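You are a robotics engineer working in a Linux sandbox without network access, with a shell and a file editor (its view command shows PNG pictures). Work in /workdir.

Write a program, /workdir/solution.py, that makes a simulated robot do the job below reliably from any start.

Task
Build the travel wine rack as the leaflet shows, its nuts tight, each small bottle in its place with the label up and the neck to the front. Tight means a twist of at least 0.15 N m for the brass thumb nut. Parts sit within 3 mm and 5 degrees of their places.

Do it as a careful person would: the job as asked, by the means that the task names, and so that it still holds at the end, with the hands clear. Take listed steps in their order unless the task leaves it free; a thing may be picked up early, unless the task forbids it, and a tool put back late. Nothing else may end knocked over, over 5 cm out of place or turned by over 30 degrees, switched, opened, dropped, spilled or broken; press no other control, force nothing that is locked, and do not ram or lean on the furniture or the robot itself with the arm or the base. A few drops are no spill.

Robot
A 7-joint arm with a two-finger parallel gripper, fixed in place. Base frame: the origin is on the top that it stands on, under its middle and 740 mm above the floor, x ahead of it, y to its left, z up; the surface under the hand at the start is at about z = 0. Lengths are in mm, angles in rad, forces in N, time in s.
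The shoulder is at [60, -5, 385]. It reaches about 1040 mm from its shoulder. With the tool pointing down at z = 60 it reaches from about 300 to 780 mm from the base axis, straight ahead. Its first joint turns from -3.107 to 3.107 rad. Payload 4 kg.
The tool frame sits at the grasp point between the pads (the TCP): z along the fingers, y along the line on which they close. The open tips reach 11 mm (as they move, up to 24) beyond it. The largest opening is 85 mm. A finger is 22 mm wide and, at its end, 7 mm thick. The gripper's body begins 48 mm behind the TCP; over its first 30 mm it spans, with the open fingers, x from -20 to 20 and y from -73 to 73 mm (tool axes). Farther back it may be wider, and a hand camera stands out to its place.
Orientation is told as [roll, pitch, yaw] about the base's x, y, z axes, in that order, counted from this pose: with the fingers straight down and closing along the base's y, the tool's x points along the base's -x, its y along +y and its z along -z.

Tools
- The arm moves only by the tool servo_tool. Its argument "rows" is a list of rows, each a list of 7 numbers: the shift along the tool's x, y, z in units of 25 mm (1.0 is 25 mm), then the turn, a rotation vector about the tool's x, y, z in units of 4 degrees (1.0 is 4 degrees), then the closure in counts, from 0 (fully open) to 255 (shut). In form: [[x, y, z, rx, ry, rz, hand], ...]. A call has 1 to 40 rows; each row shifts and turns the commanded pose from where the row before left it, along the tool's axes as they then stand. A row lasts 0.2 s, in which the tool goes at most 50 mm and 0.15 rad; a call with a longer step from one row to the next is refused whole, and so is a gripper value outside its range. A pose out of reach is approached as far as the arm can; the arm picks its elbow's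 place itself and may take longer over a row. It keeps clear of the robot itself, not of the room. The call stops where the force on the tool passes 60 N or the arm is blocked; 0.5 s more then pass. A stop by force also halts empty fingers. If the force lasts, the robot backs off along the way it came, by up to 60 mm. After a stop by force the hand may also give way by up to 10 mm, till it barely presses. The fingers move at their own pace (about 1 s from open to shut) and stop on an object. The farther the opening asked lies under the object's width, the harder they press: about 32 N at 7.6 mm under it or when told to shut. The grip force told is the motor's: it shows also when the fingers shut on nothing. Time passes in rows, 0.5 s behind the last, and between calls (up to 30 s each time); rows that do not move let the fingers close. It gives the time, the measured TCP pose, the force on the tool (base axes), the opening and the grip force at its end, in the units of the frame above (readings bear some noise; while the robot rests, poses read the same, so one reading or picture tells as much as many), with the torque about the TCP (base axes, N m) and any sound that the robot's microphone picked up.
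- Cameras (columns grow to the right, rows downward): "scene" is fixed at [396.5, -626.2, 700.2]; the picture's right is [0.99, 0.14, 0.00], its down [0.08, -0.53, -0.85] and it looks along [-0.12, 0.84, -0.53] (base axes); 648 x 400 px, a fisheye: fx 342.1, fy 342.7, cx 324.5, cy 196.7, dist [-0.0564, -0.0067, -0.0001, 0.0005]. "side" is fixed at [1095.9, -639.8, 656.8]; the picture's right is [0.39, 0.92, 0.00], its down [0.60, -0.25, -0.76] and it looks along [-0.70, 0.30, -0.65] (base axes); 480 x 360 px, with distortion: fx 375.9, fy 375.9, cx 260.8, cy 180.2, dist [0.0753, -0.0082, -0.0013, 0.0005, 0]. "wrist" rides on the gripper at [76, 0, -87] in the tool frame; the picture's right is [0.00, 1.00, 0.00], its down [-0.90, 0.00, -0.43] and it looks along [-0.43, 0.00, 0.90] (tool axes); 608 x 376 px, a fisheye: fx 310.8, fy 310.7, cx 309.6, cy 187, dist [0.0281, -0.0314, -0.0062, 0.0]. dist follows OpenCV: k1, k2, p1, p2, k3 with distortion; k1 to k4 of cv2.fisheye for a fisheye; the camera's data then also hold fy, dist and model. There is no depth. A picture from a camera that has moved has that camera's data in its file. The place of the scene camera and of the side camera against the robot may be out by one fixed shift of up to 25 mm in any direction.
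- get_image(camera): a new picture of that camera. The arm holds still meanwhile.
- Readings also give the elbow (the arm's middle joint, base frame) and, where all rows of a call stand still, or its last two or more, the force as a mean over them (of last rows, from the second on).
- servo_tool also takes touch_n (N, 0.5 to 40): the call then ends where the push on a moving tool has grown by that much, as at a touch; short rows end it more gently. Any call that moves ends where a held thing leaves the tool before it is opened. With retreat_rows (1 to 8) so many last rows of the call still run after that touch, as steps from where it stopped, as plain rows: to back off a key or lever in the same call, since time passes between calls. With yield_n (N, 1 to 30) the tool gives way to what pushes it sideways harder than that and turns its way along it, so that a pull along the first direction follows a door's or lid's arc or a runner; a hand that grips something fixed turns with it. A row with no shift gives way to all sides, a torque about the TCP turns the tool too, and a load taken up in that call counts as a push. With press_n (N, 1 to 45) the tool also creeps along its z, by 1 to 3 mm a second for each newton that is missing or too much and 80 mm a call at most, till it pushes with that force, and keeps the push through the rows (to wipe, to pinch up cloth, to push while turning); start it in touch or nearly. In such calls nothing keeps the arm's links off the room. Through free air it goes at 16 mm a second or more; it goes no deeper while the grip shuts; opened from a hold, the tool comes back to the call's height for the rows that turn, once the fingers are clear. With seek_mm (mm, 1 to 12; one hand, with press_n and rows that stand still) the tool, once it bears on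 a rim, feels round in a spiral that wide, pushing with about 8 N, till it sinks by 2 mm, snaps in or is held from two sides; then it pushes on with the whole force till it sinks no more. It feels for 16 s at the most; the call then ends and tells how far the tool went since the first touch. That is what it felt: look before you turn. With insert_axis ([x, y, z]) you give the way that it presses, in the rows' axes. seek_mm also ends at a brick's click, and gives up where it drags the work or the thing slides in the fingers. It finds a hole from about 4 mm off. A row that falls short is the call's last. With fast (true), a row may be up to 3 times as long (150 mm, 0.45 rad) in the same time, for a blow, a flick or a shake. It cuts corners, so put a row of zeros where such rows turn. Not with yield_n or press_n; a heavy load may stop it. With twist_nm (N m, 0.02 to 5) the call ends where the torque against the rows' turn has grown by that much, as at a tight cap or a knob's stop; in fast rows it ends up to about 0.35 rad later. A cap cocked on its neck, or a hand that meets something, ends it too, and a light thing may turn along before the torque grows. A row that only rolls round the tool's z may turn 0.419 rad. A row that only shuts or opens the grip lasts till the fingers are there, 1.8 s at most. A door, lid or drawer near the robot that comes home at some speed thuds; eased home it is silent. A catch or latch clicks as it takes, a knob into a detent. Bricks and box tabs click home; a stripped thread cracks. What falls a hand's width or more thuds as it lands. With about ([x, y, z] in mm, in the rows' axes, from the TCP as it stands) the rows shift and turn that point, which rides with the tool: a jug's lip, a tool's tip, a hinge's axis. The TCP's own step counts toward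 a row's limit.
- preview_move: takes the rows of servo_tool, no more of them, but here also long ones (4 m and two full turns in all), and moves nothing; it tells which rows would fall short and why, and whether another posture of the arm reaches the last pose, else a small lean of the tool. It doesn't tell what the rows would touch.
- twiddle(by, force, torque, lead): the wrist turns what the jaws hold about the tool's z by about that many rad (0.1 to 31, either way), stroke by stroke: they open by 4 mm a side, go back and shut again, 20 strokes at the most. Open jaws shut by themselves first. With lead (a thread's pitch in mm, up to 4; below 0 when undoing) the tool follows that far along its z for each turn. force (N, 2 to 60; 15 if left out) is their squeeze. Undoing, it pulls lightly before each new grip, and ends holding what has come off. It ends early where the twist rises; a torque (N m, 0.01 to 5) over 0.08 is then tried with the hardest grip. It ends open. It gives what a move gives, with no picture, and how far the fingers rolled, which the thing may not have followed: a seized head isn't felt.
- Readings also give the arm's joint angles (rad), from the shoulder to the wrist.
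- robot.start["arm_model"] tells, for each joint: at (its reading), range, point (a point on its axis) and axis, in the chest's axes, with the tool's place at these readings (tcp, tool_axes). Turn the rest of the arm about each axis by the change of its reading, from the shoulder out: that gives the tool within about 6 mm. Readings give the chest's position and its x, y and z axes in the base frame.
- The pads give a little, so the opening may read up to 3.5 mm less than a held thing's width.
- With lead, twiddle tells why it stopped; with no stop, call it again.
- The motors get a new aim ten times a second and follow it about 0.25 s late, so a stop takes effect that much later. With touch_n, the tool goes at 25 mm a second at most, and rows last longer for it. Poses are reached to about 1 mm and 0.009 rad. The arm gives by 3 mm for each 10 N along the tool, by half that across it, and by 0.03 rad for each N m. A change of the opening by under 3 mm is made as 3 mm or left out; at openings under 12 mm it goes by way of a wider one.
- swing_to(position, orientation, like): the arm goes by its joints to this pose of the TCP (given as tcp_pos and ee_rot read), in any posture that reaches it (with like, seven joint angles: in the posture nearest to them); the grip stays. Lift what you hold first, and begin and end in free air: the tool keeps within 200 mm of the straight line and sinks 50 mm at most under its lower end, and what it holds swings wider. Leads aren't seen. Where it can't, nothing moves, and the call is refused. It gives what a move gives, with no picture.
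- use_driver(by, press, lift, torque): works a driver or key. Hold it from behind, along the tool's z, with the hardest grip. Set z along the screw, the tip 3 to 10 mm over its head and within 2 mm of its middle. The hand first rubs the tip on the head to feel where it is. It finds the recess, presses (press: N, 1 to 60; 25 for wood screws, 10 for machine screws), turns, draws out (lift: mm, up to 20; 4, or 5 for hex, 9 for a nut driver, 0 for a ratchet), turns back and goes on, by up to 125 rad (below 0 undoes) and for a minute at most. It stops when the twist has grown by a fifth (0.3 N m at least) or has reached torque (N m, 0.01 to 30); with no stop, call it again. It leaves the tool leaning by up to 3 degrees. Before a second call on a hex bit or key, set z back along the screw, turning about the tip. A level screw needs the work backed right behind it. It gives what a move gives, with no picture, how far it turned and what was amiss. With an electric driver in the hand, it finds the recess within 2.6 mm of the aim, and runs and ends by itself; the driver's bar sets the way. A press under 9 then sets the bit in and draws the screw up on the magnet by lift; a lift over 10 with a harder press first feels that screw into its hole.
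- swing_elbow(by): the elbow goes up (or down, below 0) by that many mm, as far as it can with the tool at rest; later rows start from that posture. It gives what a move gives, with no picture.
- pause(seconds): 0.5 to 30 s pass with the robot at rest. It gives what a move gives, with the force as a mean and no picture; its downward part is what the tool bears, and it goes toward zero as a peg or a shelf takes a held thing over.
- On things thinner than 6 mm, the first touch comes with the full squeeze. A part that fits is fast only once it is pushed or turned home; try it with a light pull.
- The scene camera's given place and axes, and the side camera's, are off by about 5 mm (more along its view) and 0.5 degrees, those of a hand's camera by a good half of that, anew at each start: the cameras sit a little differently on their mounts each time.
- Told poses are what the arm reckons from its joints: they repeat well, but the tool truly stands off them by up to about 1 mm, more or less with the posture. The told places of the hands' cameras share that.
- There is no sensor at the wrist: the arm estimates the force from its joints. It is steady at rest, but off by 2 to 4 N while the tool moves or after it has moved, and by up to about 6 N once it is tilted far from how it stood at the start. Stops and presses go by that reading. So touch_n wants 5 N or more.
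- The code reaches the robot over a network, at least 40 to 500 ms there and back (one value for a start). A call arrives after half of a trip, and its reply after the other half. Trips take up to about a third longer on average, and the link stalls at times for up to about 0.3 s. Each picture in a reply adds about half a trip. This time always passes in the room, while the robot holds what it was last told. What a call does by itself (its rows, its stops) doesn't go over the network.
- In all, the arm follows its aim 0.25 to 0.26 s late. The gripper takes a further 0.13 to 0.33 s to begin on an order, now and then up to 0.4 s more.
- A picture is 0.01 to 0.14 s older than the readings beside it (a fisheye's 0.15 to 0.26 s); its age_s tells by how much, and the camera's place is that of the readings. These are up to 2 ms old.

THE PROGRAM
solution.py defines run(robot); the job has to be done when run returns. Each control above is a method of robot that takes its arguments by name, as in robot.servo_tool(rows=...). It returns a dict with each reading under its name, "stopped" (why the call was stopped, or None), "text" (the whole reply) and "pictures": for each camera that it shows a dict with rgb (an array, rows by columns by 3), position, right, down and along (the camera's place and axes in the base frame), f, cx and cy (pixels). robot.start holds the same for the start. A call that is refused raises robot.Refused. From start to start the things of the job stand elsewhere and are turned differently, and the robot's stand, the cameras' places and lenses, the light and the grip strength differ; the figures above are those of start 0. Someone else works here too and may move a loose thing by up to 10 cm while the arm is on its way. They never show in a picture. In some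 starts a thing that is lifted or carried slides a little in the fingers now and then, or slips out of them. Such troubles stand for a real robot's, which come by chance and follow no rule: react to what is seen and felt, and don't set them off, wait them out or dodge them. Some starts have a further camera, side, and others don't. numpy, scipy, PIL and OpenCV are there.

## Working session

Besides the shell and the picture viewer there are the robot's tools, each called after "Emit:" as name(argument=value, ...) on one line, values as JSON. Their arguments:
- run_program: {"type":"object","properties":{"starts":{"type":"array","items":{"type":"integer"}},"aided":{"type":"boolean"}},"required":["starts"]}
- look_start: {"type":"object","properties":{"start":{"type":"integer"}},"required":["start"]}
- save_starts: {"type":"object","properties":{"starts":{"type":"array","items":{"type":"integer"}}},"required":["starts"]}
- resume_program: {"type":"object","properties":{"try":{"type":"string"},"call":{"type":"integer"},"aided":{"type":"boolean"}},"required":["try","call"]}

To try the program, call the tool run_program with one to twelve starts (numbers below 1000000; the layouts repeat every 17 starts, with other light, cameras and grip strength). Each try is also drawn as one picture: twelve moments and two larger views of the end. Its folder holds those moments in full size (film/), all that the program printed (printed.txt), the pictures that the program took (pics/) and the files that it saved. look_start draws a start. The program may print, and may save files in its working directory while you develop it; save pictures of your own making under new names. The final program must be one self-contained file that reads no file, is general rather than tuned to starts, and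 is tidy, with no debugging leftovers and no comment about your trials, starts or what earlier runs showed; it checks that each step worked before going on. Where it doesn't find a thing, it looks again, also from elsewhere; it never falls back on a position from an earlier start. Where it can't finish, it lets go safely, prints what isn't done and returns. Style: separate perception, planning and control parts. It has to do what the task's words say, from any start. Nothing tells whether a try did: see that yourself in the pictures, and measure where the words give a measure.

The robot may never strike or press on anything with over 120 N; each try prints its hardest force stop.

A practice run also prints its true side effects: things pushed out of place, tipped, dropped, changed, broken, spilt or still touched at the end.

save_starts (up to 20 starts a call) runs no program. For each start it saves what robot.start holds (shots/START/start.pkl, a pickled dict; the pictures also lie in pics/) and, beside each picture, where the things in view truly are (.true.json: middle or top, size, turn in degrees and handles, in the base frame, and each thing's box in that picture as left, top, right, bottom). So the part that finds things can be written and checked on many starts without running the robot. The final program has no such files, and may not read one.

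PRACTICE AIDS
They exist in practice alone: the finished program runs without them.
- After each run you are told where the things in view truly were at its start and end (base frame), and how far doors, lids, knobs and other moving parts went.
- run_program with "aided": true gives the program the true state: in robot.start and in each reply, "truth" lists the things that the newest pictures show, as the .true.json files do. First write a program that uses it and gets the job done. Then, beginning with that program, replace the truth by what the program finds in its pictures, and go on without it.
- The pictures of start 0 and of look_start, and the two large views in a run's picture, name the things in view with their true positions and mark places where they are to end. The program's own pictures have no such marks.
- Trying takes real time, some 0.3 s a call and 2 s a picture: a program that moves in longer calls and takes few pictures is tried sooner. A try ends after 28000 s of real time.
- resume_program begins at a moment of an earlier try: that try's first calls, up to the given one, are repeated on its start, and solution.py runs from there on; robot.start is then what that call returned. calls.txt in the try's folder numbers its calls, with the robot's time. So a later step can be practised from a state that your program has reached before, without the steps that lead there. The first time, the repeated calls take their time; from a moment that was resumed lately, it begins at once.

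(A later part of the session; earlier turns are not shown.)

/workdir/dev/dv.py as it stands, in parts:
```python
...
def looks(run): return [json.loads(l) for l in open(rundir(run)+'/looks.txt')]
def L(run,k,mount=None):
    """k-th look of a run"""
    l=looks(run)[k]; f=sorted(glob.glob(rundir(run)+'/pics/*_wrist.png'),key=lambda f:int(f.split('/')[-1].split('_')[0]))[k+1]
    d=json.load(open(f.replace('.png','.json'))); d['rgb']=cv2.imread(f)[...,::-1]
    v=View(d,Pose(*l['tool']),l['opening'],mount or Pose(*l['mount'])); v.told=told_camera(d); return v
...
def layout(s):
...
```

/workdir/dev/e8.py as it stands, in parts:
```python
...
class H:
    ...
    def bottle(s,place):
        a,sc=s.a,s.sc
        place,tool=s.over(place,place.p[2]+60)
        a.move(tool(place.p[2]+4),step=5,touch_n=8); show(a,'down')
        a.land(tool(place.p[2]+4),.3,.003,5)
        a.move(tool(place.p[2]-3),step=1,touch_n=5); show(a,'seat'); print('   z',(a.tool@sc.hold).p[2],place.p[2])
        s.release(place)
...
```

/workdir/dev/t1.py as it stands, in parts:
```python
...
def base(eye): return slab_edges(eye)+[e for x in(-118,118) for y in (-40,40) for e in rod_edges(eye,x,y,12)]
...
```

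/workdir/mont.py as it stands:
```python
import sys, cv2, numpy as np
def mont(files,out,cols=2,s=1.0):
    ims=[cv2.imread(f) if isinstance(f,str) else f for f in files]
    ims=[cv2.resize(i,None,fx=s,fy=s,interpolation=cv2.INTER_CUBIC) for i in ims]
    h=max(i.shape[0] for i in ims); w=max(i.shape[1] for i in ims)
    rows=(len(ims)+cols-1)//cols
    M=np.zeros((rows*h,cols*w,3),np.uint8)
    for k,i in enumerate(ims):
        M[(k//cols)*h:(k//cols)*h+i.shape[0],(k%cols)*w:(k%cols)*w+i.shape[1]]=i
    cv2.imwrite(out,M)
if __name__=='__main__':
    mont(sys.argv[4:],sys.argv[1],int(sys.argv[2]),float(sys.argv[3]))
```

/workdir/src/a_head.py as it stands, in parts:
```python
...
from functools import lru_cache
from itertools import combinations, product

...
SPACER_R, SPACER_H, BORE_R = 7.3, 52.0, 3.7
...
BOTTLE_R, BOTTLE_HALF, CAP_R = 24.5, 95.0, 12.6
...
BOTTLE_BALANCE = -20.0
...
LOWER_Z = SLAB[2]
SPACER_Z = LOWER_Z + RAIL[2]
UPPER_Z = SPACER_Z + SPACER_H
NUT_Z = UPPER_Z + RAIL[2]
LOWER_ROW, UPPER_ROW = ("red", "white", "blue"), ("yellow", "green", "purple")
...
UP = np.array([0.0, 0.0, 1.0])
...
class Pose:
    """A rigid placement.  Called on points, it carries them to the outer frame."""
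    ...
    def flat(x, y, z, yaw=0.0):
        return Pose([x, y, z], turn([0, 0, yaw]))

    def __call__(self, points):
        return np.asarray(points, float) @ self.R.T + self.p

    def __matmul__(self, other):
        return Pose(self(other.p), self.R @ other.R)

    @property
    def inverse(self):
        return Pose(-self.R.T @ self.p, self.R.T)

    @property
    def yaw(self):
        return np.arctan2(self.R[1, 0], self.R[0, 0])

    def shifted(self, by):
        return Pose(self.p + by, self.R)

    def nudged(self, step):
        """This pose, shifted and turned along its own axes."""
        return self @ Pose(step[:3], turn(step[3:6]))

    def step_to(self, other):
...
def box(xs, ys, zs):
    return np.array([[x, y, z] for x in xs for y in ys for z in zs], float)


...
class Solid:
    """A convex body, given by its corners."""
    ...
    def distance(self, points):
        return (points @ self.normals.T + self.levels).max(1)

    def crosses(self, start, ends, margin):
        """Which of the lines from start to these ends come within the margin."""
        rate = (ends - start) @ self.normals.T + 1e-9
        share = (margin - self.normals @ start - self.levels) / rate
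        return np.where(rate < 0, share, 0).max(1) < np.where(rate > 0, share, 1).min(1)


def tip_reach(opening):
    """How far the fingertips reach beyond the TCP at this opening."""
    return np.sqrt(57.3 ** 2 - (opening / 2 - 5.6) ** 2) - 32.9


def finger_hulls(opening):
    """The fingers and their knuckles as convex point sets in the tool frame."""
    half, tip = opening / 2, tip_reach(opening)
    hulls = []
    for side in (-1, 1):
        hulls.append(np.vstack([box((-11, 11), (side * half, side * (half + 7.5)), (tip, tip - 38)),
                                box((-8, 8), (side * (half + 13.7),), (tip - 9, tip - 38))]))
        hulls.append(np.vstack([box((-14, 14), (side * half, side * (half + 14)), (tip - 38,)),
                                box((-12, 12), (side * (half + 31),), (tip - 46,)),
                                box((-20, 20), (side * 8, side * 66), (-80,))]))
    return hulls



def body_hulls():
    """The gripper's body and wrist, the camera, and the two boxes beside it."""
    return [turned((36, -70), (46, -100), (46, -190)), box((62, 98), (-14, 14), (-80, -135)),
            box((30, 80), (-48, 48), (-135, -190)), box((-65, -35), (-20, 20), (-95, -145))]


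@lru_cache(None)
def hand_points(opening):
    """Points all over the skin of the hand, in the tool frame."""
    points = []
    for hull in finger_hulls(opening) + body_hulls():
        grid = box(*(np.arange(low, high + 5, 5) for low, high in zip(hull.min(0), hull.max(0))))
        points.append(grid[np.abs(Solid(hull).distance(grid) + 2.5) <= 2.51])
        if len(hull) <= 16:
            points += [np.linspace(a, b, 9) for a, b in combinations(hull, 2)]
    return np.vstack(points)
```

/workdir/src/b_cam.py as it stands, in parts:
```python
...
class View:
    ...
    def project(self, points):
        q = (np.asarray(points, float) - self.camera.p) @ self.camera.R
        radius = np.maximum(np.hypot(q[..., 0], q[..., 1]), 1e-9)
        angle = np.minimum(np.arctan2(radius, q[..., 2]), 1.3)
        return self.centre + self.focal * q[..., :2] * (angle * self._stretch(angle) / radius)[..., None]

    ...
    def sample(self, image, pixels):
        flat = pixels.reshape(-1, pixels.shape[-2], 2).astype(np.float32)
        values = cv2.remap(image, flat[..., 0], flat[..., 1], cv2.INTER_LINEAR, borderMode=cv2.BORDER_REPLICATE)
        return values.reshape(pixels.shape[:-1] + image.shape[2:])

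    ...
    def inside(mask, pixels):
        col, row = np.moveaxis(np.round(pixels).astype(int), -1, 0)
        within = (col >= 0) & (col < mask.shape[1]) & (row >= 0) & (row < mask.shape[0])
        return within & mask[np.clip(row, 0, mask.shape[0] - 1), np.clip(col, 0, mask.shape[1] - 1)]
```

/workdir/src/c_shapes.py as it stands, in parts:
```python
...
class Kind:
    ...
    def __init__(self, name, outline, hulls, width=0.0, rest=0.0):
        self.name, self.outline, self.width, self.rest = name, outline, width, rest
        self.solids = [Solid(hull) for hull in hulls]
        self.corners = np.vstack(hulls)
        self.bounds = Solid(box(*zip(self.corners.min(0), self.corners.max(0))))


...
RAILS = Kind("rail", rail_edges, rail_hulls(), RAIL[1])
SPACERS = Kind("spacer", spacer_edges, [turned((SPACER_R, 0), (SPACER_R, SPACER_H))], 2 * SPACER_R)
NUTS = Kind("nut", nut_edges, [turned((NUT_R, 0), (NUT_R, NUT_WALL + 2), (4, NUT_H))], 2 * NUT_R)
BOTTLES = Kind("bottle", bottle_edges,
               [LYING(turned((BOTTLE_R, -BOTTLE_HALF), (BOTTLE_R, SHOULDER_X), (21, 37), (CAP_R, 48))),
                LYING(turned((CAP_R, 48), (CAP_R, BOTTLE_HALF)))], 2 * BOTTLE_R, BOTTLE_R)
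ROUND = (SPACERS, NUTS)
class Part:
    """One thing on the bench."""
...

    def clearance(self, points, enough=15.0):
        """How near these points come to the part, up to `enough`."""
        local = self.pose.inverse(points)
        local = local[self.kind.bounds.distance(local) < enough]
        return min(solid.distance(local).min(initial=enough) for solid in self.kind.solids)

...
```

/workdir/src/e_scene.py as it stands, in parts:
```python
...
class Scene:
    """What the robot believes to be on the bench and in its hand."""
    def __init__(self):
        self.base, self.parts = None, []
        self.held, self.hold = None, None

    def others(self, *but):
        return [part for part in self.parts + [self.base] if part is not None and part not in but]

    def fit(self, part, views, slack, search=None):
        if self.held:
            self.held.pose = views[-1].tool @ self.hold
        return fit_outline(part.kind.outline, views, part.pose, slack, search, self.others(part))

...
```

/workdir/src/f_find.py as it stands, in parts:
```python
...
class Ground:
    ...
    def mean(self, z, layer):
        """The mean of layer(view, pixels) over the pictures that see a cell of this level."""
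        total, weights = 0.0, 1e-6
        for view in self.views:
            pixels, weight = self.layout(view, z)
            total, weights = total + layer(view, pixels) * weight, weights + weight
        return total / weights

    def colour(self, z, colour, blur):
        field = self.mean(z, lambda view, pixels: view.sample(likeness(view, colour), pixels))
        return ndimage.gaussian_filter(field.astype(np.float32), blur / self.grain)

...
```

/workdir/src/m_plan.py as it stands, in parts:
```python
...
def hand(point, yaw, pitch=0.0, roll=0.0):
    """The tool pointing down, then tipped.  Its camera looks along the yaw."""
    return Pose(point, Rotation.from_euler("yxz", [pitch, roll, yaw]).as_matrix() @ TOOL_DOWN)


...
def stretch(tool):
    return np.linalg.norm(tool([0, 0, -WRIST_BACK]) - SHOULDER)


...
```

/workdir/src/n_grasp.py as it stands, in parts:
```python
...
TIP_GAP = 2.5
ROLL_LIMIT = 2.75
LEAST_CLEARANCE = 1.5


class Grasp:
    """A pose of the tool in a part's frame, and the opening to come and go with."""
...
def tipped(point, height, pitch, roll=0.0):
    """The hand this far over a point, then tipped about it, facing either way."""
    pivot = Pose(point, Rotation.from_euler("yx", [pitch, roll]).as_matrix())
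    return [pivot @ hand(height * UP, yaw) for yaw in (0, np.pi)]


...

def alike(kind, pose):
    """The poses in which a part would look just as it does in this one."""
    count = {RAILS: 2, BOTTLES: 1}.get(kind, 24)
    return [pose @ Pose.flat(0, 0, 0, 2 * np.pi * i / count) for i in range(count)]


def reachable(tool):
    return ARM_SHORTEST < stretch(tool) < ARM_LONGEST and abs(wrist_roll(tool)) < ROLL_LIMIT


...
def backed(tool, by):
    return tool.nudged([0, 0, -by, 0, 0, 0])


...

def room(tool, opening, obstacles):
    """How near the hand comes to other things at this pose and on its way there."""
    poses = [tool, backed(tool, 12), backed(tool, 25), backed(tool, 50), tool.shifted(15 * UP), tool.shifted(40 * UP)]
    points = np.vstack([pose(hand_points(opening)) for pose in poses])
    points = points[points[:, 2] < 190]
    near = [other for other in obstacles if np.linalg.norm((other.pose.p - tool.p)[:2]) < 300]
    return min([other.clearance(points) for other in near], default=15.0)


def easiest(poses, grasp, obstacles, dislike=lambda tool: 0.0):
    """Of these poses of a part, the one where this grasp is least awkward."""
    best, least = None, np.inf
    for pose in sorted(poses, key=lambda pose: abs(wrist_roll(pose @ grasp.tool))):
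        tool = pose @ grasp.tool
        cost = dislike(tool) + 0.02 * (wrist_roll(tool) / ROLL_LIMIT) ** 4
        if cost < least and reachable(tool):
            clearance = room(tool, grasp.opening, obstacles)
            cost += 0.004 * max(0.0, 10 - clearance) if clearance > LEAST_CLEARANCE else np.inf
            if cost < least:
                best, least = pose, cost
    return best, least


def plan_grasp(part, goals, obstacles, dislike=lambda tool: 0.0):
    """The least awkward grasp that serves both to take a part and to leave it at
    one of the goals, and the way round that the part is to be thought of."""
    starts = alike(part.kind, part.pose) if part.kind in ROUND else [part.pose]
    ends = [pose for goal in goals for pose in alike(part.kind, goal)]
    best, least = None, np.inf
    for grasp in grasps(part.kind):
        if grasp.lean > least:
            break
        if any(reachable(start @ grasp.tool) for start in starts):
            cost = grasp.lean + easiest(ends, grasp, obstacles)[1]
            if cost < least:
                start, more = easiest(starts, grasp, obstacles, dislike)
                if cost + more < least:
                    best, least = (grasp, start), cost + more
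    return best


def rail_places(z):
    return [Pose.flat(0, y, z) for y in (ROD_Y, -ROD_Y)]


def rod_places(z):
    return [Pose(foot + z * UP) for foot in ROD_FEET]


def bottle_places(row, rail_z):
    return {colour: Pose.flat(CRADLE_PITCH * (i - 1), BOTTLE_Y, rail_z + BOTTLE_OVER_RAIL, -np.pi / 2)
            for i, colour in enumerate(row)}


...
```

```bash
cd /workdir; cat > dev/s8.py <<'E'
exec(open('/workdir/dev/dv.py').read())
for i,l in enumerate(looks(11)): print(i,np.round(l['tool'][0]),l['opening'],end=' | ')
E
python3 dev/s8.py | cut -c1-3500
```

```text
0 [ 360. -260.  178.] 85.3 | 1 [ 360. -261.  178.] 85.3 | 2 [ 360. -261.  178.] 85.3 | 3 [ 360. -260.  178.] 85.3 | 4 [ 360. -260.  178.] 85.3 | 5 [ 281. -304.  178.] 85.3 | 6 [ 440. -217.  178.] 85.3 | 7 [  41. -424.  162.] 30.5 | 8 [  42. -424.   77.] 30.5 | 9 [  42. -424.   32.] 30.5 | 10 [  42. -424.   72.] 15.9 | 11 [ 378. -294.  191.] 15.9 | 12 [ 377. -296.  156.] 15.9 | 13 [ 377. -295.  153.] 30.5 | 14 [  41. -477.  162.] 30.5 | 15 [  42. -478.   77.] 30.5 | 16 [  42. -478.   33.] 30.5 | 17 [  42. -478.   73.] 15.9 | 18 [ 340. -224.  192.] 15.9 | 19 [ 339. -224.  156.] 15.9 | 20 [ 337. -225.  154.] 30.5 | 21 [  11. -305.  163.] 56.4 | 22 [  11. -305.   78.] 56.4 | 23 [  12. -305.   35.] 56.4 | 24 [  12. -306.   75.] 49.1 | 25 [ 410. -212.  124.] 49.1 | 26 [ 411. -212.  174.] 56.4 | 27 [  81. -268.  167.] 56.4 | 28 [  84. -267.   82.] 56.4 | 29 [  85. -268.   38.] 56.4 | 30 [  85. -267.   78.] 49.1 | 31 [ 351. -245.  125.] 49.1 | 32 [ 355. -243.  177.] 56.7 | 33 [ 156. -225.  187.] 25.7 | 34 [ 153. -220.  102.] 25.7 | 35 [ 151. -217.   57.] 25.7 | 36 [ 151. -217.   97.] 14.0 | 37 [ 444. -167.  215.] 14.0 | 38 [ 443. -168.  180.] 14.0 | 39 [ 451. -165.  208.] 25.9 | 40 [ 150. -267.  187.] 25.9 |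 41 [ 152. -266.  102.] 25.9 | 42 [ 152. -266.   57.] 25.9 | 43 [ 151. -266.   97.] 14.0 | 44 [ 480. -237.  213.] 14.0 | 45 [ 480. -238.  179.] 14.0 | 46 [ 478. -238.  208.] 25.9 | 47 [ 568. -202.  187.] 25.9 | 48 [ 567. -201.  101.] 25.9 | 49 [ 569. -202.   56.] 25.9 | 50 [ 569. -201.   96.] 14.0 | 51 [ 234. -281.  212.] 14.0 | 52 [ 235. -281.  178.] 14.0 | 53 [ 236. -282.  208.] 25.9 | 54 [ 569. -251.  187.] 25.9 | 55 [ 569. -250.  102.] 25.9 | 56 [ 569. -251.   57.] 25.9 | 57 [ 570. -251.   97.] 14.0 | 58 [ 274. -350.  214.] 14.0 | 59 [ 275. -352.  179.] 14.0 | 60 [ 274. -352.  208.] 25.9 | 61 [ 665. -408.  163.] 30.0 | 62 [ 675. -408.   79.] 30.0 | 63 [ 679. -409.   34.] 30.0 | 64 [ 679. -408.   74.] 15.9 | 65 [ 376. -297.  191.] 15.9 | 66 [ 376. -296.  156.] 15.9 | 67 [ 365. -301.  236.] 30.5 | 68 [ 649. -463.  161.] 30.5 | 69 [ 668. -462.   79.] 30.5 | 70 [ 677. -463.   36.] 30.5 | 71 [ 676. -463.   75.] 15.9 | 72 [ 335. -228.  193.] 15.9 | 73 [ 334. -227.  158.] 15.9 | 74 [ 314. -238.  236.] 30.5 | 75 [ 152. -315.  161.] 30.5 | 76 [ 152. -316.   77.] 30.5 | 77 [ 152. -316.   32.] 30.5 | 78 [ 152. -316.   72.] 21.9 | 79 [ 444. -167.  190.] 21.9 | 80 [ 443. -168.  157.] 31.6 | 81 [ 443. -168.  156.] 31.6 | 82 [ 443. -166.  155.] 31.6 | 83 [ 443. -166.  155.] 32.1 | 
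```

```bash
cd /workdir; cat > dev/s8.py <<'E'
exec(open('/workdir/dev/dv.py').read())
ims=[L(11,k).rgb[...,::-1] for k in (27,33,40,75)]
# vertical sections through the leaflet
rack,P=layout(26); vs=[L((12,26),k) for k in range(4,13)]
for k in (4,5):
  ims.append(L((12,26),k+5).rgb[...,::-1])
mont(ims,'v/a.png',2,1.3)
best=[]
for lean in range(0,36,5):
  for y0 in np.arange(-150,-20,3.):
    X,S=np.meshgrid(np.arange(220,500,2.),np.arange(10,200,2.)); a=np.radians(lean)
    pts=np.dstack([X,y0+S*np.sin(a),S*np.cos(a)]); I=[];M=[]
    for v in vs:
        px=v.project(pts); im=v.sample(v.channels[...,0].copy(),px); I.append(cv2.GaussianBlur(im,(0,0),2)-cv2.GaussianBlur(im,(0,0),8)); M.append(v.inside(v.free,px))
    n=d=0
    for i,j in combinations(range(len(vs)),2):
        m=M[i]&M[j]; n+=(I[i]*I[j])[m].sum(); d+=((I[i]**2+I[j]**2)/2)[m].sum()
    best.append((round(n/d,3),lean,y0))
print(sorted(best)[-5:]); print(rack.pose(box((-135,135),(-75,75),(0,))))
E
python3 dev/s8.py
```

```text
[(np.float32(0.881), 30, np.float64(-54.0)), (np.float32(0.884), 25, np.float64(-51.0)), (np.float32(0.891), 30, np.float64(-63.0)), (np.float32(0.894), 30, np.float64(-57.0)), (np.float32(0.897), 30, np.float64(-60.0))]
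[[ 395.23 -409.22    0.  ]
 [ 260.41 -343.46    0.  ]
 [ 513.59 -166.54    0.  ]
 [ 378.77 -100.78    0.  ]]
```

View /workdir/v/a.png

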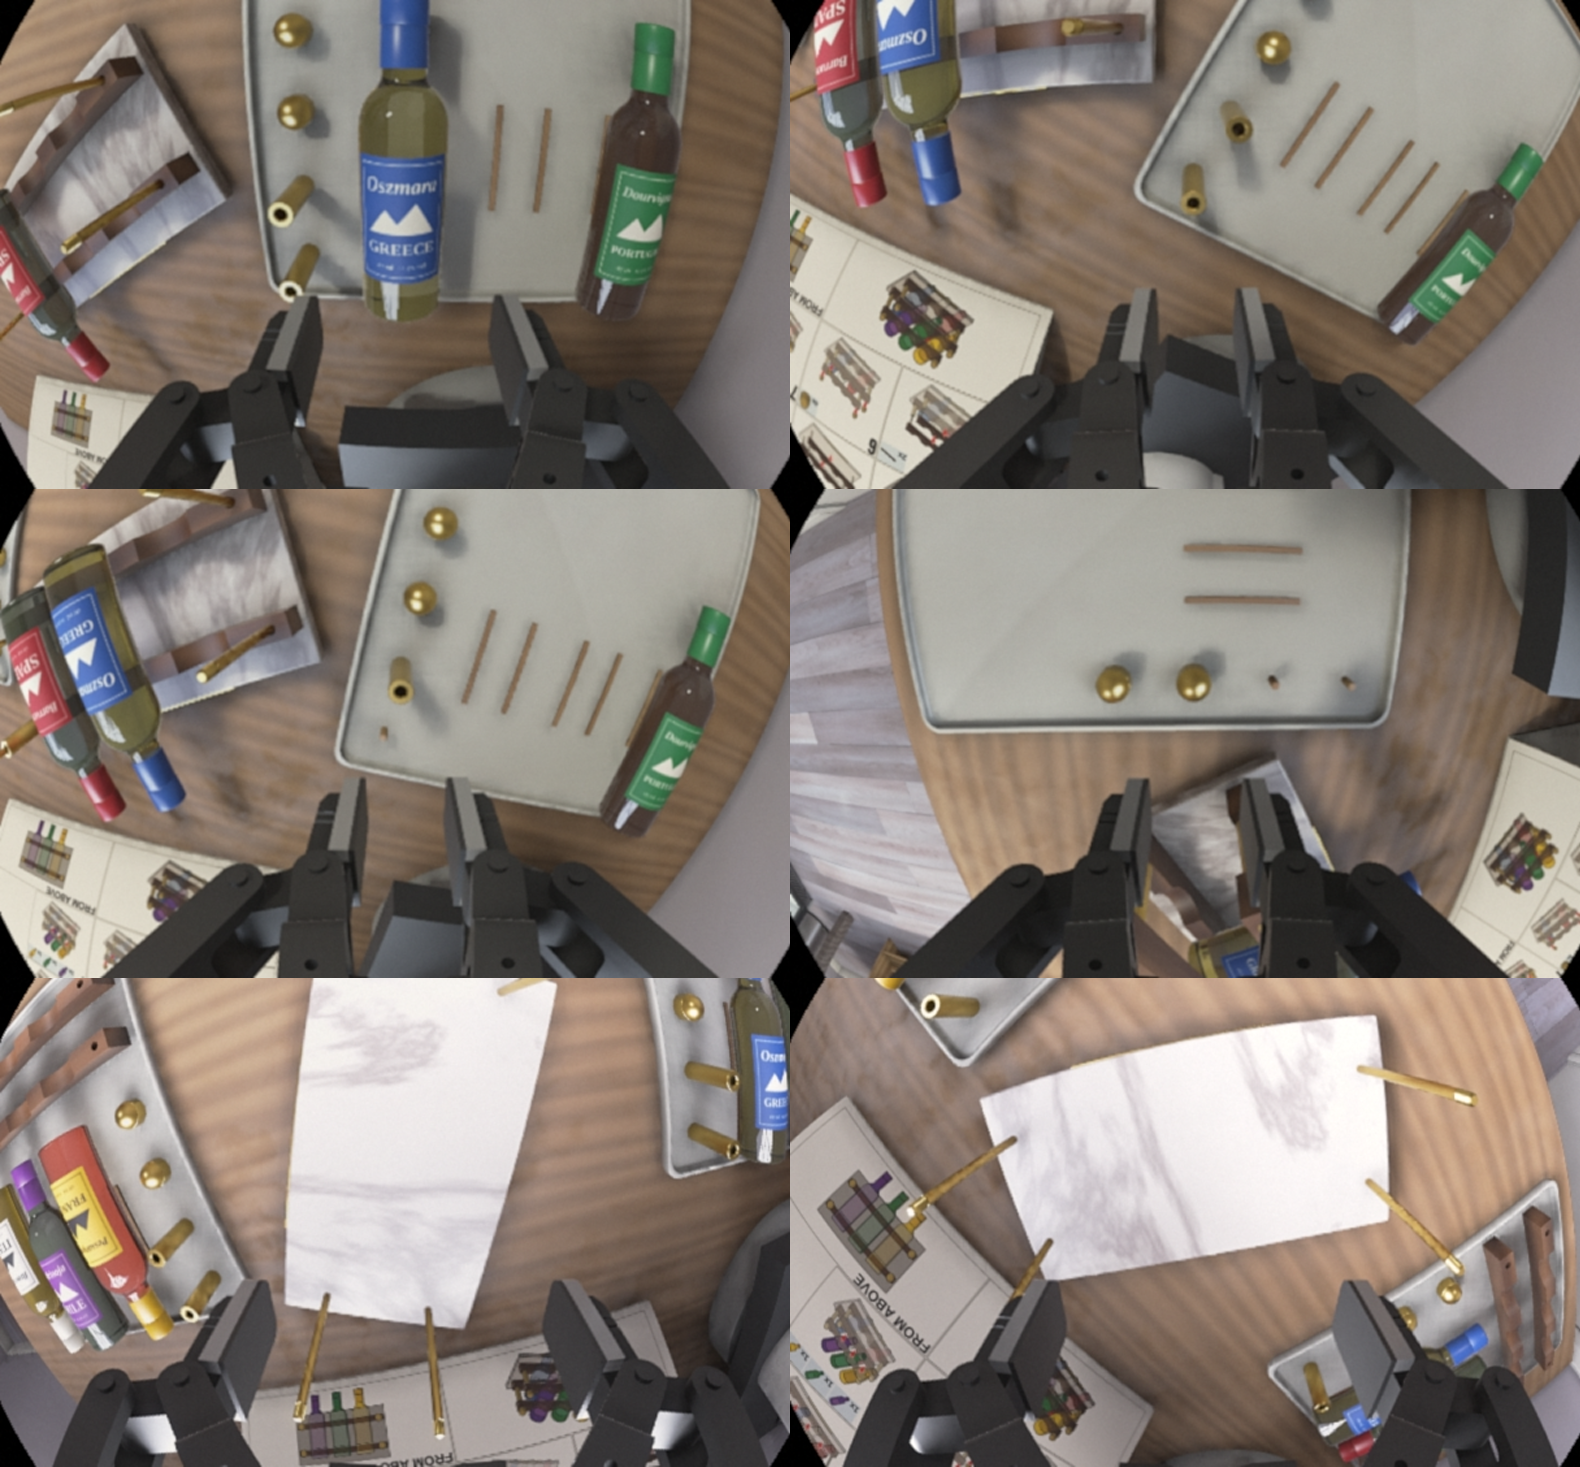

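```bash
cd /workdir; cat > dev/s9.py <<'E'
exec(open('/workdir/dev/dv.py').read())
for s in range(17):
    rack,P=layout(s); o=[]
    for c in ('white','purple','yellow'):
        p=[p for p in P if p.colour==c][0]; res=[]
        for lim in (722,730):
          b=None
          for roll in sorted(range(-44,45,1),key=abs):
            for pitch in sorted(range(-12,13,4),key=abs):
                r,q=np.radians([roll,pitch]); d=min(15,(24.5-2.5-34.5*abs(np.sin(r))-11*abs(np.sin(q)))/np.cos(r))
                if d>1 and stretch(p.pose@tipped([-20,0,0],tip_reach(49)-d,q,r)[0])<lim: b=(roll,pitch,round(d)); break
            if b: break
          res.append(b)
        o.append((c[0],np.round(p.pose.p[:2]).astype(int).tolist(),*res))
    print(s,*o)
E
python3 dev/s9.py | tr -d "'"
```

```text
0 (w, [783, -270], (-8, 12, 15), (-6, 12, 15)) (p, [709, -274], (0, 0, 15), (0, 0, 15)) (y, [635, -270], (0, 0, 15), (0, 0, 15))
1 (w, [833, -270], (-17, 12, 10), (-15, 12, 11)) (p, [759, -274], (1, -12, 15), (0, -12, 15)) (y, [685, -270], (0, 0, 15), (0, 0, 15))
2 (w, [783, -270], (-8, 12, 15), (-6, 12, 15)) (p, [709, -274], (0, 0, 15), (0, 0, 15)) (y, [635, -270], (0, 0, 15), (0, 0, 15))
3 (w, [886, -265], (-27, 12, 5), (-25, 12, 6)) (p, [811, -269], (11, -12, 13), (9, -12, 14)) (y, [738, -264], (0, 8, 15), (0, 4, 15))
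4 (w, [709, 327], (0, 8, 15), (0, 4, 15)) (p, [660, 272], (0, 0, 15), (0, 0, 15)) (y, [605, 223], (0, 0, 15), (0, 0, 15))
5 (w, [883, -270], (-26, 12, 5), (-25, 12, 6)) (p, [809, -274], (10, -12, 14), (9, -12, 14)) (y, [735, -270], (0, 8, 15), (0, 4, 15))
6 (w, [833, -270], (-17, 12, 10), (-15, 12, 11)) (p, [759, -274], (1, -12, 15), (0, -12, 15)) (y, [685, -270], (0, 0, 15), (0, 0, 15))
7 (w, [883, -270], (-26, 12, 5), (-25, 12, 6)) (p, [809, -274], (10, -12, 14), (9, -12, 14)) (y, [735, -270], (0, 8, 15), (0, 4, 15))
8 (w, [783, -270], (-8, 12, 15), (-6, 12, 15)) (p, [709, -274], (0, 0, 15), (0, 0, 15)) (y, [635, -270], (0, 0, 15), (0, 0, 15))
9 (w, [783, -270], (-8, 12, 15), (-6, 12, 15)) (p, [709, -274], (0, 0, 15), (0, 0, 15)) (y, [635, -270], (0, 0, 15), (0, 0, 15))
10 (w, [733, -270], (0, 8, 15), (0, 4, 15)) (p, [659, -274], (0, 0, 15), (0, 0, 15)) (y, [585, -270], (0, 0, 15), (0, 0, 15))
11 (w, [733, -270], (0, 8, 15), (0, 4, 15)) (p, [659, -274], (0, 0, 15), (0, 0, 15)) (y, [585, -270], (0, 0, 15), (0, 0, 15))
12 (w, [833, -270], (-17, 12, 10), (-15, 12, 11)) (p, [759, -274], (1, -12, 15), (0, -12, 15)) (y, [685, -270], (0, 0, 15), (0, 0, 15))
13 (w, [833, -220], (-14, 12, 12), (-13, 12, 12)) (p, [759, -224], (0, -8, 15), (0, 0, 15)) (y, [685, -220], (0, 0, 15), (0, 0, 15))
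14 (w, [883, -270], (-26, 12, 5), (-25, 12, 6)) (p, [809, -274], (10, -12, 14), (9, -12, 14)) (y, [735, -270], (0, 8, 15), (0, 4, 15))
15 (w, [883, -270], (-26, 12, 5), (-25, 12, 6)) (p, [809, -274], (10, -12, 14), (9, -12, 14)) (y, [735, -270], (0, 8, 15), (0, 4, 15))
16 (w, [833, -270], (-17, 12, 10), (-15, 12, 11)) (p, [759, -274], (1, -12, 15), (0, -12, 15)) (y, [685, -270], (0, 0, 15), (0, 0, 15))
```

```bash
cd /workdir; python3 - <<'E'
s=open('src/n_grasp.py').read()
a=s.index('@lru_cache(None)\ndef grasps'); b=s.index('def alike')
s=s[:a]+'''@lru_cache(None)
def grasps(kind):
    """The ways to hold a kind of part, upright ones first."""
    tip = tip_reach(kind.width)
    found = []
    if kind is RAILS:
        for along, pitch in product((0, -34, 34), np.radians(range(-36, 37, 3))):
            point = [along, 0, TIP_GAP + 11 * abs(np.sin(pitch))]
            found += [Grasp(tool, 26, abs(pitch) + abs(along) / 200) for tool in tipped(point, tip, pitch)]
    elif kind is BOTTLES:
        for pitch, roll in product(np.radians(range(-24, 25, 4)), np.radians(range(-30, 31, 2))):
            depth = min(15, (BOTTLE_R - TIP_GAP - 35 * abs(np.sin(roll)) - 11 * abs(np.sin(pitch))) / np.cos(roll))
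            found += [Grasp(tool, 55, np.hypot(0.6 * pitch, roll))
                      for tool in tipped([BOTTLE_BALANCE, 0, 0], tip - depth, pitch, roll) if depth > 3.5]
    else:
        for pitch in np.radians(range(-24, 25, 4)):
            low = SPACER_H - tip + 7 if kind is SPACERS else TIP_GAP + 11 * abs(np.sin(pitch))
            tool = tipped([0, 0, low + 5], tip - (12 if kind is SPACERS else 5), pitch)[0]
            found.append(Grasp(tool, round(kind.width + 10), pitch))
    camera_high = [grasp for grasp in found if grasp.tool.R[2, 0] > -0.3]
    return sorted(camera_high, key=lambda grasp: grasp.lean)


'''+s[b:]
a=s.index('def plan_grasp'); b=s.index('def rail_places')
s=s[:a]+'''def stroke(goal, grasp):
    """The longest clockwise run of poses in which this grasp can turn a nut."""
    yaws = np.arange(4 * np.pi, 0, -STROKE_STEP)
    poses = [goal @ Pose.flat(0, 0, 0, yaw) for yaw in yaws]
    runs = [list(run) for usable, run in groupby(poses, lambda pose: reachable(pose @ grasp.tool)) if usable]
    return max(runs, key=len, default=[])


class Move:
    """A part, the way round that it is to be thought of, a grasp and a goal."""

    def __init__(self, part, start, grasp, goal, cost):
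        self.part, self.start, self.grasp, self.goal, self.cost = part, start, grasp, goal, cost


def plan_move(part, goals, obstacles, dislike=lambda tool: 0.0):
    """The least awkward way to take a part and to leave it at one of the goals."""
    starts = alike(part.kind, part.pose) if part.kind in ROUND else [part.pose]
    ends = [pose for goal in goals for pose in alike(part.kind, goal)]
    best, least = None, np.inf
    for grasp in grasps(part.kind):
        if grasp.lean > least:
            break
        if not any(reachable(start @ grasp.tool) for start in starts):
            continue
        if part.kind is NUTS and len(stroke(goals[0], grasp)) * STROKE_STEP < LEAST_STROKE:
            continue
        start, taking = easiest(starts, grasp, obstacles, dislike)
        if grasp.lean + taking < least:
            end, leaving = easiest(ends, grasp, obstacles)
            if grasp.lean + taking + leaving < least:
                least = grasp.lean + taking + leaving
                best = Move(part, start, grasp, end, least)
    return best


def plan_parking(scene, stuck, goal):
    """A move to an empty bed that helps a bottle on: its own, or that of one in its way."""
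    for bed in sorted(scene.empty_beds(), key=lambda bed: stretch(hand(bed.p, 0))):
        if plan_move(Part(BOTTLES, bed), [goal], scene.others(stuck)):
            move = plan_move(stuck, [bed], scene.others(stuck))
            if move:
                return move

    def gap(pose):
        return np.linalg.norm(pose.p - stuck.pose.p)
    for other in sorted(scene.loose(BOTTLES), key=lambda part: gap(part.pose))[1:]:
        beds = [bed for bed in scene.empty_beds() if gap(bed) > gap(other.pose) + 30]
        move = plan_move(other, beds, scene.others(other)) if beds and gap(other.pose) < 200 else None
        if move:
            return move
    return None


'''+s[b:]
s=s.replace('LEAST_CLEARANCE = 1.5\n','LEAST_CLEARANCE = 1.5\nSTROKE_STEP, LEAST_STROKE = 0.12, 1.7\n')
open('src/n_grasp.py','w').write(s)
s=open('src/a_head.py').read()
s=s.replace('import combinations, product','import combinations, groupby, product').replace('    return hulls\n\n\n\n','    return hulls\n\n\n')
open('src/a_head.py','w').write(s)
s=open('src/e_scene.py').read()
s=s.replace("self.base, self.parts = None, []","self.base, self.parts, self.beds = None, [], []")
s=s.replace('''    def fit(self''','''    def loose(self, kind):
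        return [part for part in self.parts if part.kind is kind and not part.fitted]

    def empty_beds(self):
        """Where bottles lay between chocks and none lies now, either way round."""
        beds = [bed for bed in self.beds if all(part.clearance(bed.p[None], 30) >= 30 for part in self.parts)]
        return beds + [bed @ Pose.flat(-6, 0, 0, np.pi) for bed in beds]

    def fit(self''')
open('src/e_scene.py','w').write(s)
E
cat > dev/s10.py <<'E'
exec(open('/workdir/dev/dv.py').read())
def desc(m):
    t=m.start@m.grasp.tool; R=m.grasp.tool.R
    return '%s(p%d r%d%s)'%(str(m.part)[:3],np.degrees(np.arcsin(R[2,0])),np.degrees(np.arcsin(R[2,1])),' st%.1f'%(len(stroke(m.goal,m.grasp))*STROKE_STEP) if m.part.kind is NUTS else '')
for s in map(int,sys.argv[1:]):
    t=time.time(); sc=Scene(); sc.base,sc.parts=layout(s); sc.beds=[p.pose for p in sc.loose(BOTTLES)]; o=[]
    def do(m,fit=True): o.append(('' if fit else 'PARK ')+desc(m)); m.part.pose=m.goal; m.part.fitted=fit
    def each(kind,places):
        for pl in places:
            ms=[m for m in (plan_move(p,[sc.base.pose@pl],sc.others(p)) for p in sc.loose(kind)) if m]
            if not ms: o.append('FAIL '+kind.name); continue
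            do(min(ms,key=lambda m:m.cost))
    def row(pl):
        for k in range(10):
            pend=[p for p in sc.loose(BOTTLES) if p.colour in pl]
            if not pend: return
            ms=[m for m in (plan_move(p,[sc.base.pose@pl[p.colour]],sc.others(p)) for p in pend) if m]
            if ms: do(max(ms,key=lambda m:m.cost)); continue
            m=plan_parking(sc,pend[0],sc.base.pose@pl[pend[0].colour])
            if not m: o.append('FAIL '+str(pend[0])); return
            do(m,False)
    each(RAILS,rail_places(LOWER_Z)); row(bottle_places(LOWER_ROW,LOWER_Z)); each(SPACERS,rod_places(SPACER_Z)); each(RAILS,rail_places(UPPER_Z)); each(NUTS,rod_places(NUT_Z)); row(bottle_places(UPPER_ROW,UPPER_Z))
    print(s,len(sc.parts),'%.0fs'%(time.time()-t),*[x.replace('(p0 r0)','').replace(' r0','') for x in o],flush=True)
E
export OMP_NUM_THREADS=1; python3 dev/s10.py 0 1 2 3 4 5 6 7 > /tmp/a & python3 dev/s10.py 8 9 10 11 12 13 14 15 16 >/tmp/b; wait; cat /tmp/a /tmp/b
```

```text
0 18 77s rai rai red blu(p-3 r-14) PARK pur PARK yel PARK whi(p3 r-10) whi spa spa spa spa(p-4) rai(p6) rai(p12) nut(p0 st5.4) nut(p0 st5.5) nut(p0 st5.4) nut(p0 st5.5) gre yel pur
1 18 44s rai rai red blu PARK pur(p-3 r4) PARK yel PARK whi(p7 r-18) whi spa spa spa spa rai(p14) rai(p24) nut(p0 st5.5) nut(p0 st5.5) nut(p0 st5.5) nut(p0 st5.5) pur(p0 r-6) yel gre
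2 18 69s rai rai blu red PARK pur PARK yel PARK whi(p3 r-10) whi spa spa spa spa(p-8) rai(p6) rai(p12) nut(p0 st5.5) nut(p0 st5.5) nut(p0 st5.4) nut(p0 st5.5) yel gre pur
3 18 27s rai rai blu red PARK yel(p3 r-2) FAIL white bottle spa spa spa spa rai(p24) rai(p33) nut(p0 st5.5) nut(p0 st5.5) nut(p0 st5.5) nut(p0 st5.5) pur(p7 r-12) yel gre
4 18 22s rai rai whi(p-3 r2) red PARK blu(p0 r22) blu spa(p-4) spa(p-12) spa spa(p-16) rai rai(p3) nut(p-4 st3.0) nut(p-16 st2.3) nut(p0 st5.5) nut(p0 st5.5) yel gre pur
5 18 26s rai rai blu red PARK yel(p3 r-2) FAIL white bottle spa spa spa spa rai(p24) rai(p33) nut(p0 st5.5) nut(p0 st5.5) nut(p0 st5.4) nut(p0 st5.5) pur(p11 r-10) gre yel
6 18 39s rai rai blu red PARK pur(p-3 r4) PARK yel PARK whi(p7 r-18) whi spa spa spa spa rai(p14) rai(p24) nut(p0 st5.4) nut(p0 st5.5) nut(p0 st5.5) nut(p0 st5.5) gre pur yel
7 18 46s rai rai blu red(p3 r-14) PARK yel(p3 r-2) FAIL white bottle spa spa spa spa rai(p24) rai(p33) nut(p0 st5.5) nut(p0 st5.5) nut(p0 st5.5) nut(p0 st5.5) pur(p11 r-10) yel gre
8 18 72s rai rai blu(p0 r-4) red PARK pur PARK yel PARK whi(p3 r-10) whi spa(p-4) spa(p-4) spa spa(p-12) rai(p6) rai(p12) nut(p0 st5.5) nut(p-4 st2.3) nut(p0 st5.5) nut(p0 st5.5) yel gre pur
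9 18 78s rai rai red(p0 r4) blu PARK pur PARK yel PARK whi(p3 r-10) whi spa spa spa spa(p-4) rai(p6) rai(p12) nut(p0 st5.5) nut(p0 st5.5) nut(p0 st5.5) nut(p0 st5.5) yel(p0 r4) gre pur
10 18 7s rai rai whi(p3 r-2) blu red spa(p-8) spa(p-4) spa spa(p-12) rai rai(p6) nut(p-8 st2.2) nut(p-4 st2.4) nut(p0 st5.5) nut(p0 st5.5) pur gre yel
11 18 8s rai rai whi(p3 r-2) blu red spa(p-4) spa(p-4) spa spa(p-8) rai rai(p6) nut(p-4 st3.0) nut(p0 st5.5) nut(p0 st5.5) nut(p0 st5.5) yel gre pur
12 18 42s rai rai blu red PARK pur(p-3 r4) PARK yel PARK whi(p7 r-18) whi spa spa spa spa rai(p14) rai(p24) nut(p0 st5.5) nut(p0 st5.5) nut(p0 st5.5) nut(p0 st5.5) pur yel gre
13 18 58s rai rai red blu(p-7 r-15) PARK pur(p0 r2) PARK yel PARK whi(p3 r-16) whi spa spa spa spa(p-8) rai(p9) rai(p14) nut(p0 st5.5) nut(p0 st5.4) nut(p0 st5.5) nut(p0 st5.5) pur(p0 r-6) gre(p-4) yel
14 18 25s rai rai blu red PARK yel(p3 r-2) FAIL white bottle spa spa spa spa rai(p24) rai(p33) nut(p0 st5.5) nut(p0 st5.5) nut(p0 st5.5) nut(p0 st5.5) pur(p-11 r10) gre(p-4) yel
15 18 26s rai rai blu(p-3 r-2) red PARK yel(p3 r-2) FAIL white bottle spa spa spa spa rai(p24) rai(p33) nut(p0 st5.5) nut(p0 st5.5) nut(p0 st5.5) nut(p0 st5.5) pur(p-11 r10) gre yel
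16 18 41s rai rai blu red PARK pur(p-3 r4) PARK yel PARK whi(p7 r-18) whi spa spa spa spa rai(p14) rai(p24) nut(p0 st5.5) nut(p0 st5.4) nut(p0 st5.5) nut(p0 st5.5) gre pur yel
```

```bash
cd /workdir; python3 - <<'E'
s=open('src/n_grasp.py').read()
a=s.index('        for pitch, roll in product(np.radians(range(-24'); b=s.index('    else:\n        for pitch in np.radians(range(-24')
s=s[:a]+'''        for pitch, roll in product(np.radians(range(-24, 25, 6)), np.radians(range(-30, 31, 3))):
            most = (BOTTLE_R - TIP_GAP - 35 * abs(np.sin(roll)) - 11 * abs(np.sin(pitch))) / np.cos(roll)
            for depth in {min(most, 15), min(most, 8)}:
                found += [Grasp(tool, 55, np.hypot(0.6 * pitch, roll) + (15 - depth) / 50)
                          for tool in tipped([BOTTLE_BALANCE, 0, 0], tip - depth, pitch, roll) if depth > 3.5]
'''+s[b:]
a=s.index('def room('); b=s.index('def easiest')
s=s[:a]+'''def clearances(tool, opening, obstacles):
    """How near the hand comes to each thing at this pose and on its way there."""
    poses = [tool, backed(tool, 12), backed(tool, 30), tool.shifted(15 * UP), tool.shifted(40 * UP)]
    points = np.vstack([pose(hand_points(opening)) for pose in poses])
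    return np.array([other.clearance(points[points[:, 2] < other.top + 12])
                     if np.linalg.norm((other.pose.p - tool.p)[:2]) < 280 else 15.0 for other in obstacles])


'''+s[b:]
s=s.replace('clearance = room(tool, grasp.opening, obstacles)','clearance = clearances(tool, grasp.opening, obstacles).min(initial=15)')
a=s.index('def plan_parking'); b=s.index('def rail_places')
s=s[:a]+'''def plan_bottles(scene, goals):
    """The first move of the cheapest way to bring bottles to their goals, given by
    colour.  On the way, any loose bottle may be parked in an empty bed."""
    bottles = scene.loose(BOTTLES)
    still = scene.others(*bottles)
    beds = scene.beds + [bed @ Pose.flat(-6, 0, 0, np.pi) for bed in scene.beds]
    slots = [bottle.pose for bottle in bottles] + beds + list(goals.values())
    ghosts = [Part(BOTTLES, slot) for slot in slots]
    bits = 1 << np.arange(len(slots))
    parking = [i for i in range(len(bottles), len(bottles) + len(beds)) if not any(map(ghosts[i].overlaps, still))]
    homes = [slots.index(goals[bottle.colour]) if bottle.colour in goals else None for bottle in bottles]
    sharing = [bits @ [ghost.overlaps(other) for other in ghosts] for ghost in ghosts]
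    leans = np.array([grasp.lean for grasp in grasps(BOTTLES)])

    @lru_cache(None)
    def ways(slot):
        """For each grasp at a slot: whether it can be used, and the slots that it needs empty."""
        usable, needs = np.zeros(len(leans), bool), np.zeros(len(leans), int)
        for i, grasp in enumerate(grasps(BOTTLES)):
            tool = slots[slot] @ grasp.tool
            if reachable(tool):
                tight = clearances(tool, grasp.opening, ghosts + still) <= LEAST_CLEARANCE
                usable[i], needs[i] = not tight[len(slots):].any(), bits @ tight[:len(slots)] & ~sharing[slot]
        return usable, needs

    def pending(state):
        return sum(home not in (None, slot) for slot, home in zip(state, homes))

    queue, seen = [(0.0, 0.0, tuple(range(len(bottles))), ())], set()
    while queue and len(seen) < 5000:
        _, cost, state, first = heappop(queue)
        if not pending(state):
            return plan_move(bottles[first[0]], [slots[first[1]]], scene.others(bottles[first[0]]))
        if state in seen:
            continue
        seen.add(state)
        for i, (slot, home) in enumerate(zip(state, homes)):
            taken = bits[list(state)].sum() - bits[slot]
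            for to in [] if slot == home else parking + [home] * (home is not None):
                if not sharing[to] & (taken | bits[slot]):
                    (here, needs_here), (there, needs_there) = ways(slot), ways(to)
                    total = cost + 1 + leans[here & there & ((needs_here | needs_there) & taken == 0)].min(initial=np.inf)
                    if total < np.inf:
                        after = state[:i] + (to,) + state[i + 1:]
                        heappush(queue, (total + pending(after), total, after, first or (i, to)))
    return None


'''+s[b:]
open('src/n_grasp.py','w').write(s)
s=open('src/a_head.py').read()
s=s.replace('from itertools','from heapq import heappop, heappush\nfrom itertools')
open('src/a_head.py','w').write(s)
s=open('src/e_scene.py').read()
a=s.index('    def empty_beds'); b=s.index('    def fit(self')
s=s[:a]+s[b:]
open('src/e_scene.py','w').write(s)
s=open('src/c_shapes.py').read()
s=s.replace('''        self.bounds = Solid''','''        self.cores = np.array([hull.mean(0) for hull in hulls])
        self.bounds = Solid''')
s=s.replace('''    def clearance(self''','''    @property
    def top(self):
        return self.pose(self.kind.bounds.corners)[:, 2].max()

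    def overlaps(self, other):
        return min(a.clearance(b.pose(b.kind.cores)) for a, b in ((self, other), (other, self))) < 3

    def clearance(self''')
open('src/c_shapes.py','w').write(s)
s=open('dev/s10.py').read()
a=s.index("            ms=[m for m in (plan_move(p,[sc.base.pose@pl[p.colour]]"); b=s.index("    each(RAILS,rail_places(LOWER_Z))")
s=s[:a]+'''            G={p.colour:sc.base.pose@pl[p.colour] for p in pend}; m=plan_bottles(sc,G)
            if not m: o.append('FAIL '+str(pend[0])); return
            do(m,m.goal.p[2]>40)
'''+s[b:]
s=s.replace("' st%.1f'%(len(stroke(m.goal,m.grasp))*STROKE_STEP) if m.part.kind is NUTS else ''","' d%d'%round(tip_reach(49)-np.linalg.norm(m.grasp.tool.p-[-20,0,0])) if m.part.kind is BOTTLES else ''").replace(".replace('(p0 r0)','')",".replace(' d15','').replace('(p0 r0)','')")
open('dev/s10.py','w').write(s)
E
export OMP_NUM_THREADS=1; python3 dev/s10.py 0 1 2 3 4 5 6 7 > /tmp/a & python3 dev/s10.py 8 9 10 11 12 13 14 15 16 >/tmp/b; wait; cat /tmp/a /tmp/b
```

```text
Still running in the background as job /tmp/bash_jobs.1000/1d747d0f3da0 (pid 2794).
```

```bash
cat /tmp/a /tmp/b
```

```text
0 18 268s rai rai red blu(p0 r-14 d13) whi(p5 r-8 d8) spa spa spa spa(p-4) rai(p6) rai(p12) nut nut nut nut gre pur yel
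1 18 255s rai rai red PARK pur(p-5 r3) whi(p-11 r18 d9) blu spa spa spa spa rai(p14) rai(p24) nut nut nut nut pur(p-5 r-18 d11) gre yel
8 18 255s rai rai red blu(p0 r-3) whi(p5 r-8 d8) spa(p-4) spa(p-4) spa spa(p-12) rai(p6) rai(p12) nut nut(p-4) nut nut gre pur yel
9 18 257s rai rai red(p-5 r3) blu whi(p-5 r8 d8) spa spa spa spa(p-4) rai(p6) rai(p12) nut nut nut nut gre pur yel
```

```bash
kill -- -$(cat /tmp/bash_jobs.1000/1d747d0f3da0/pid); cd /workdir; python3 - <<'E'
s=open('src/a_head.py').read()
a=s.index('@lru_cache(None)\ndef hand_points')
s=s[:a]+'''@lru_cache(None)
def hand_solids(opening):
    """The room that the hand takes up on the last of its way in, in the tool frame."""
    return [Solid(np.vstack([hull, hull - 30 * UP])) for hull in finger_hulls(opening) + body_hulls()]
'''
s=s.replace('''    def crosses(self''','''    def skin(self, spacing):
        """Points all over its surface."""
        grid = box(*(np.linspace(low, high, int((high - low) / spacing) + 2)
                     for low, high in zip(self.corners.min(0), self.corners.max(0))))
        heights = grid @ self.normals.T + self.levels
        onto = grid - heights.max(1)[:, None] * self.normals[heights.argmax(1)]
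        return onto[np.abs(heights.max(1)) < spacing / 2]

    def crosses(self''')
s=s.replace('combinations, groupby','groupby')
open('src/a_head.py','w').write(s)
s=open('src/c_shapes.py').read()
a=s.index('    @property\n    def top'); b=s.index('    def overlaps')
s=s[:a]+s[b:]
s=s.replace('''        self.bounds = Solid''','''        self.skin = np.vstack([solid.skin(5.0) for solid in self.solids])
        self.bounds = Solid''')
open('src/c_shapes.py','w').write(s)
s=open('src/n_grasp.py').read()
a=s.index('def clearances('); b=s.index('def easiest')
s=s[:a]+'''class Obstacles:
    """The surfaces of some parts, as far as a hand at one of these places could meet them."""

    def __init__(self, parts, places):
        points = np.vstack([part.pose(part.kind.skin) for part in parts])
        owners = np.repeat(np.arange(len(parts)), [len(part.kind.skin) for part in parts])
        near = np.any([np.linalg.norm((points - place.p)[:, :2], axis=1) < 90 + 1.5 * (points[:, 2] - place.p[2])
                       for place in places], 0)
        self.points, self.owners, self.count = points[near], owners[near], len(parts)

    def gaps(self, tool, opening):
        """How near the hand comes to each part, up to 10 mm."""
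        local = tool.inverse(self.points)
        close = (local[:, 2] < -68) | ((np.abs(local[:, 0]) < 30) & (local[:, 2] < 35))
        gaps = np.full(self.count, 10.0)
        np.minimum.at(gaps, self.owners[close], np.min([solid.distance(local[close]) for solid in hand_solids(opening)], 0))
        return gaps


'''+s[b:]
s=s.replace('clearance = clearances(tool, grasp.opening, obstacles).min(initial=15)','clearance = obstacles.gaps(tool, grasp.opening).min()')
s=s.replace('max(0.0, 10 - clearance)','(10 - clearance)')
s=s.replace('def plan_move(part, goals, obstacles,','def plan_move(part, goals, others,')
s=s.replace('''    best, least = None, np.inf
    for grasp in grasps(part.kind):''','''    here, there = Obstacles(others, [part.pose]), Obstacles(others, goals)
    best, least = None, np.inf
    for grasp in grasps(part.kind):''')
s=s.replace('easiest(starts, grasp, obstacles, dislike)','easiest(starts, grasp, here, dislike)').replace('easiest(ends, grasp, obstacles)','easiest(ends, grasp, there)')
s=s.replace('''        usable, needs = np.zeros''','''        obstacles = Obstacles(ghosts + still, [slots[slot]])
        usable, needs = np.zeros''')
s=s.replace('clearances(tool, grasp.opening, ghosts + still)','obstacles.gaps(tool, grasp.opening)')
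open('src/n_grasp.py','w').write(s)
E
export OMP_NUM_THREADS=1; timeout 250 python3 -m cProfile -s cumtime dev/s10.py 3 | head -30 | cut -c1-200
```

```text
3 18 45s rai rai red(p-6) blu(p6) PARK yel(p0 r-3) PARK pur(p-5 r12 d14) PARK whi(p10 r-26 d4) whi(p0 r3) spa spa spa spa rai(p24) rai(p33) nut nut nut nut gre pur yel
         8410726 function calls (8382449 primitive calls) in 45.786 seconds

   Ordered by: cumulative time

   ncalls  tottime  percall  cumtime  percall filename:lineno(function)
    405/1    0.005    0.000   45.787   45.787 {built-in method builtins.exec}
        1    0.000    0.000   45.787   45.787 s10.py:1(<module>)
        2    0.002    0.001   44.605   22.302 s10.py:13(row)
        9    0.139    0.015   44.602    4.956 n_grasp.py:149(plan_bottles)
      146    0.357    0.002   43.998    0.301 n_grasp.py:163(ways)
    29126    6.921    0.000   38.821    0.001 n_grasp.py:89(gaps)
   260104    7.390    0.000   29.778    0.000 a_head.py:125(distance)
   363629   22.725    0.000   22.725    0.000 {method 'reduce' of 'numpy.ufunc' objects}
   260151    0.132    0.000   22.390    0.000 {method 'max' of 'numpy.ndarray' objects}
   260202    0.074    0.000   22.258    0.000 _methods.py:41(_amax)
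    74204    0.072    0.000    4.174    0.000 n_grasp.py:56(reachable)
    41899    0.089    0.000    3.534    0.000 m_plan.py:29(wrist_roll)
    41899    0.509    0.000    3.236    0.000 m_plan.py:21(lean_and_yaw)
    41899    0.635    0.000    1.988    0.000 numeric.py:1556(cross)
   247882    1.584    0.000    1.696    0.000 a_head.py:77(__call__)
       57    0.003    0.000    1.419    0.025 __init__.py:1(<module>)
   125799    0.322    0.000    1.230    0.000 numeric.py:1482(moveaxis)
   251598    0.488    0.000    0.760    0.000 numeric.py:1420(normalize_axis_tuple)
   116352    0.402    0.000    0.738    0.000 _linalg.py:2623(norm)
    74204    0.165    0.000    0.719    0.000 m_plan.py:34(stretch)
       39    0.003    0.000    0.699    0.018 n_grasp.py:127(plan_move)
        4    0.000    0.000    0.625    0.156 s10.py:8(each)
       42    0.001    0.000    0.624    0.015 s10.py:10(<genexpr>)
    78902    0.216    0.000    0.568    0.000 a_head.py:80(__matmul__)
```

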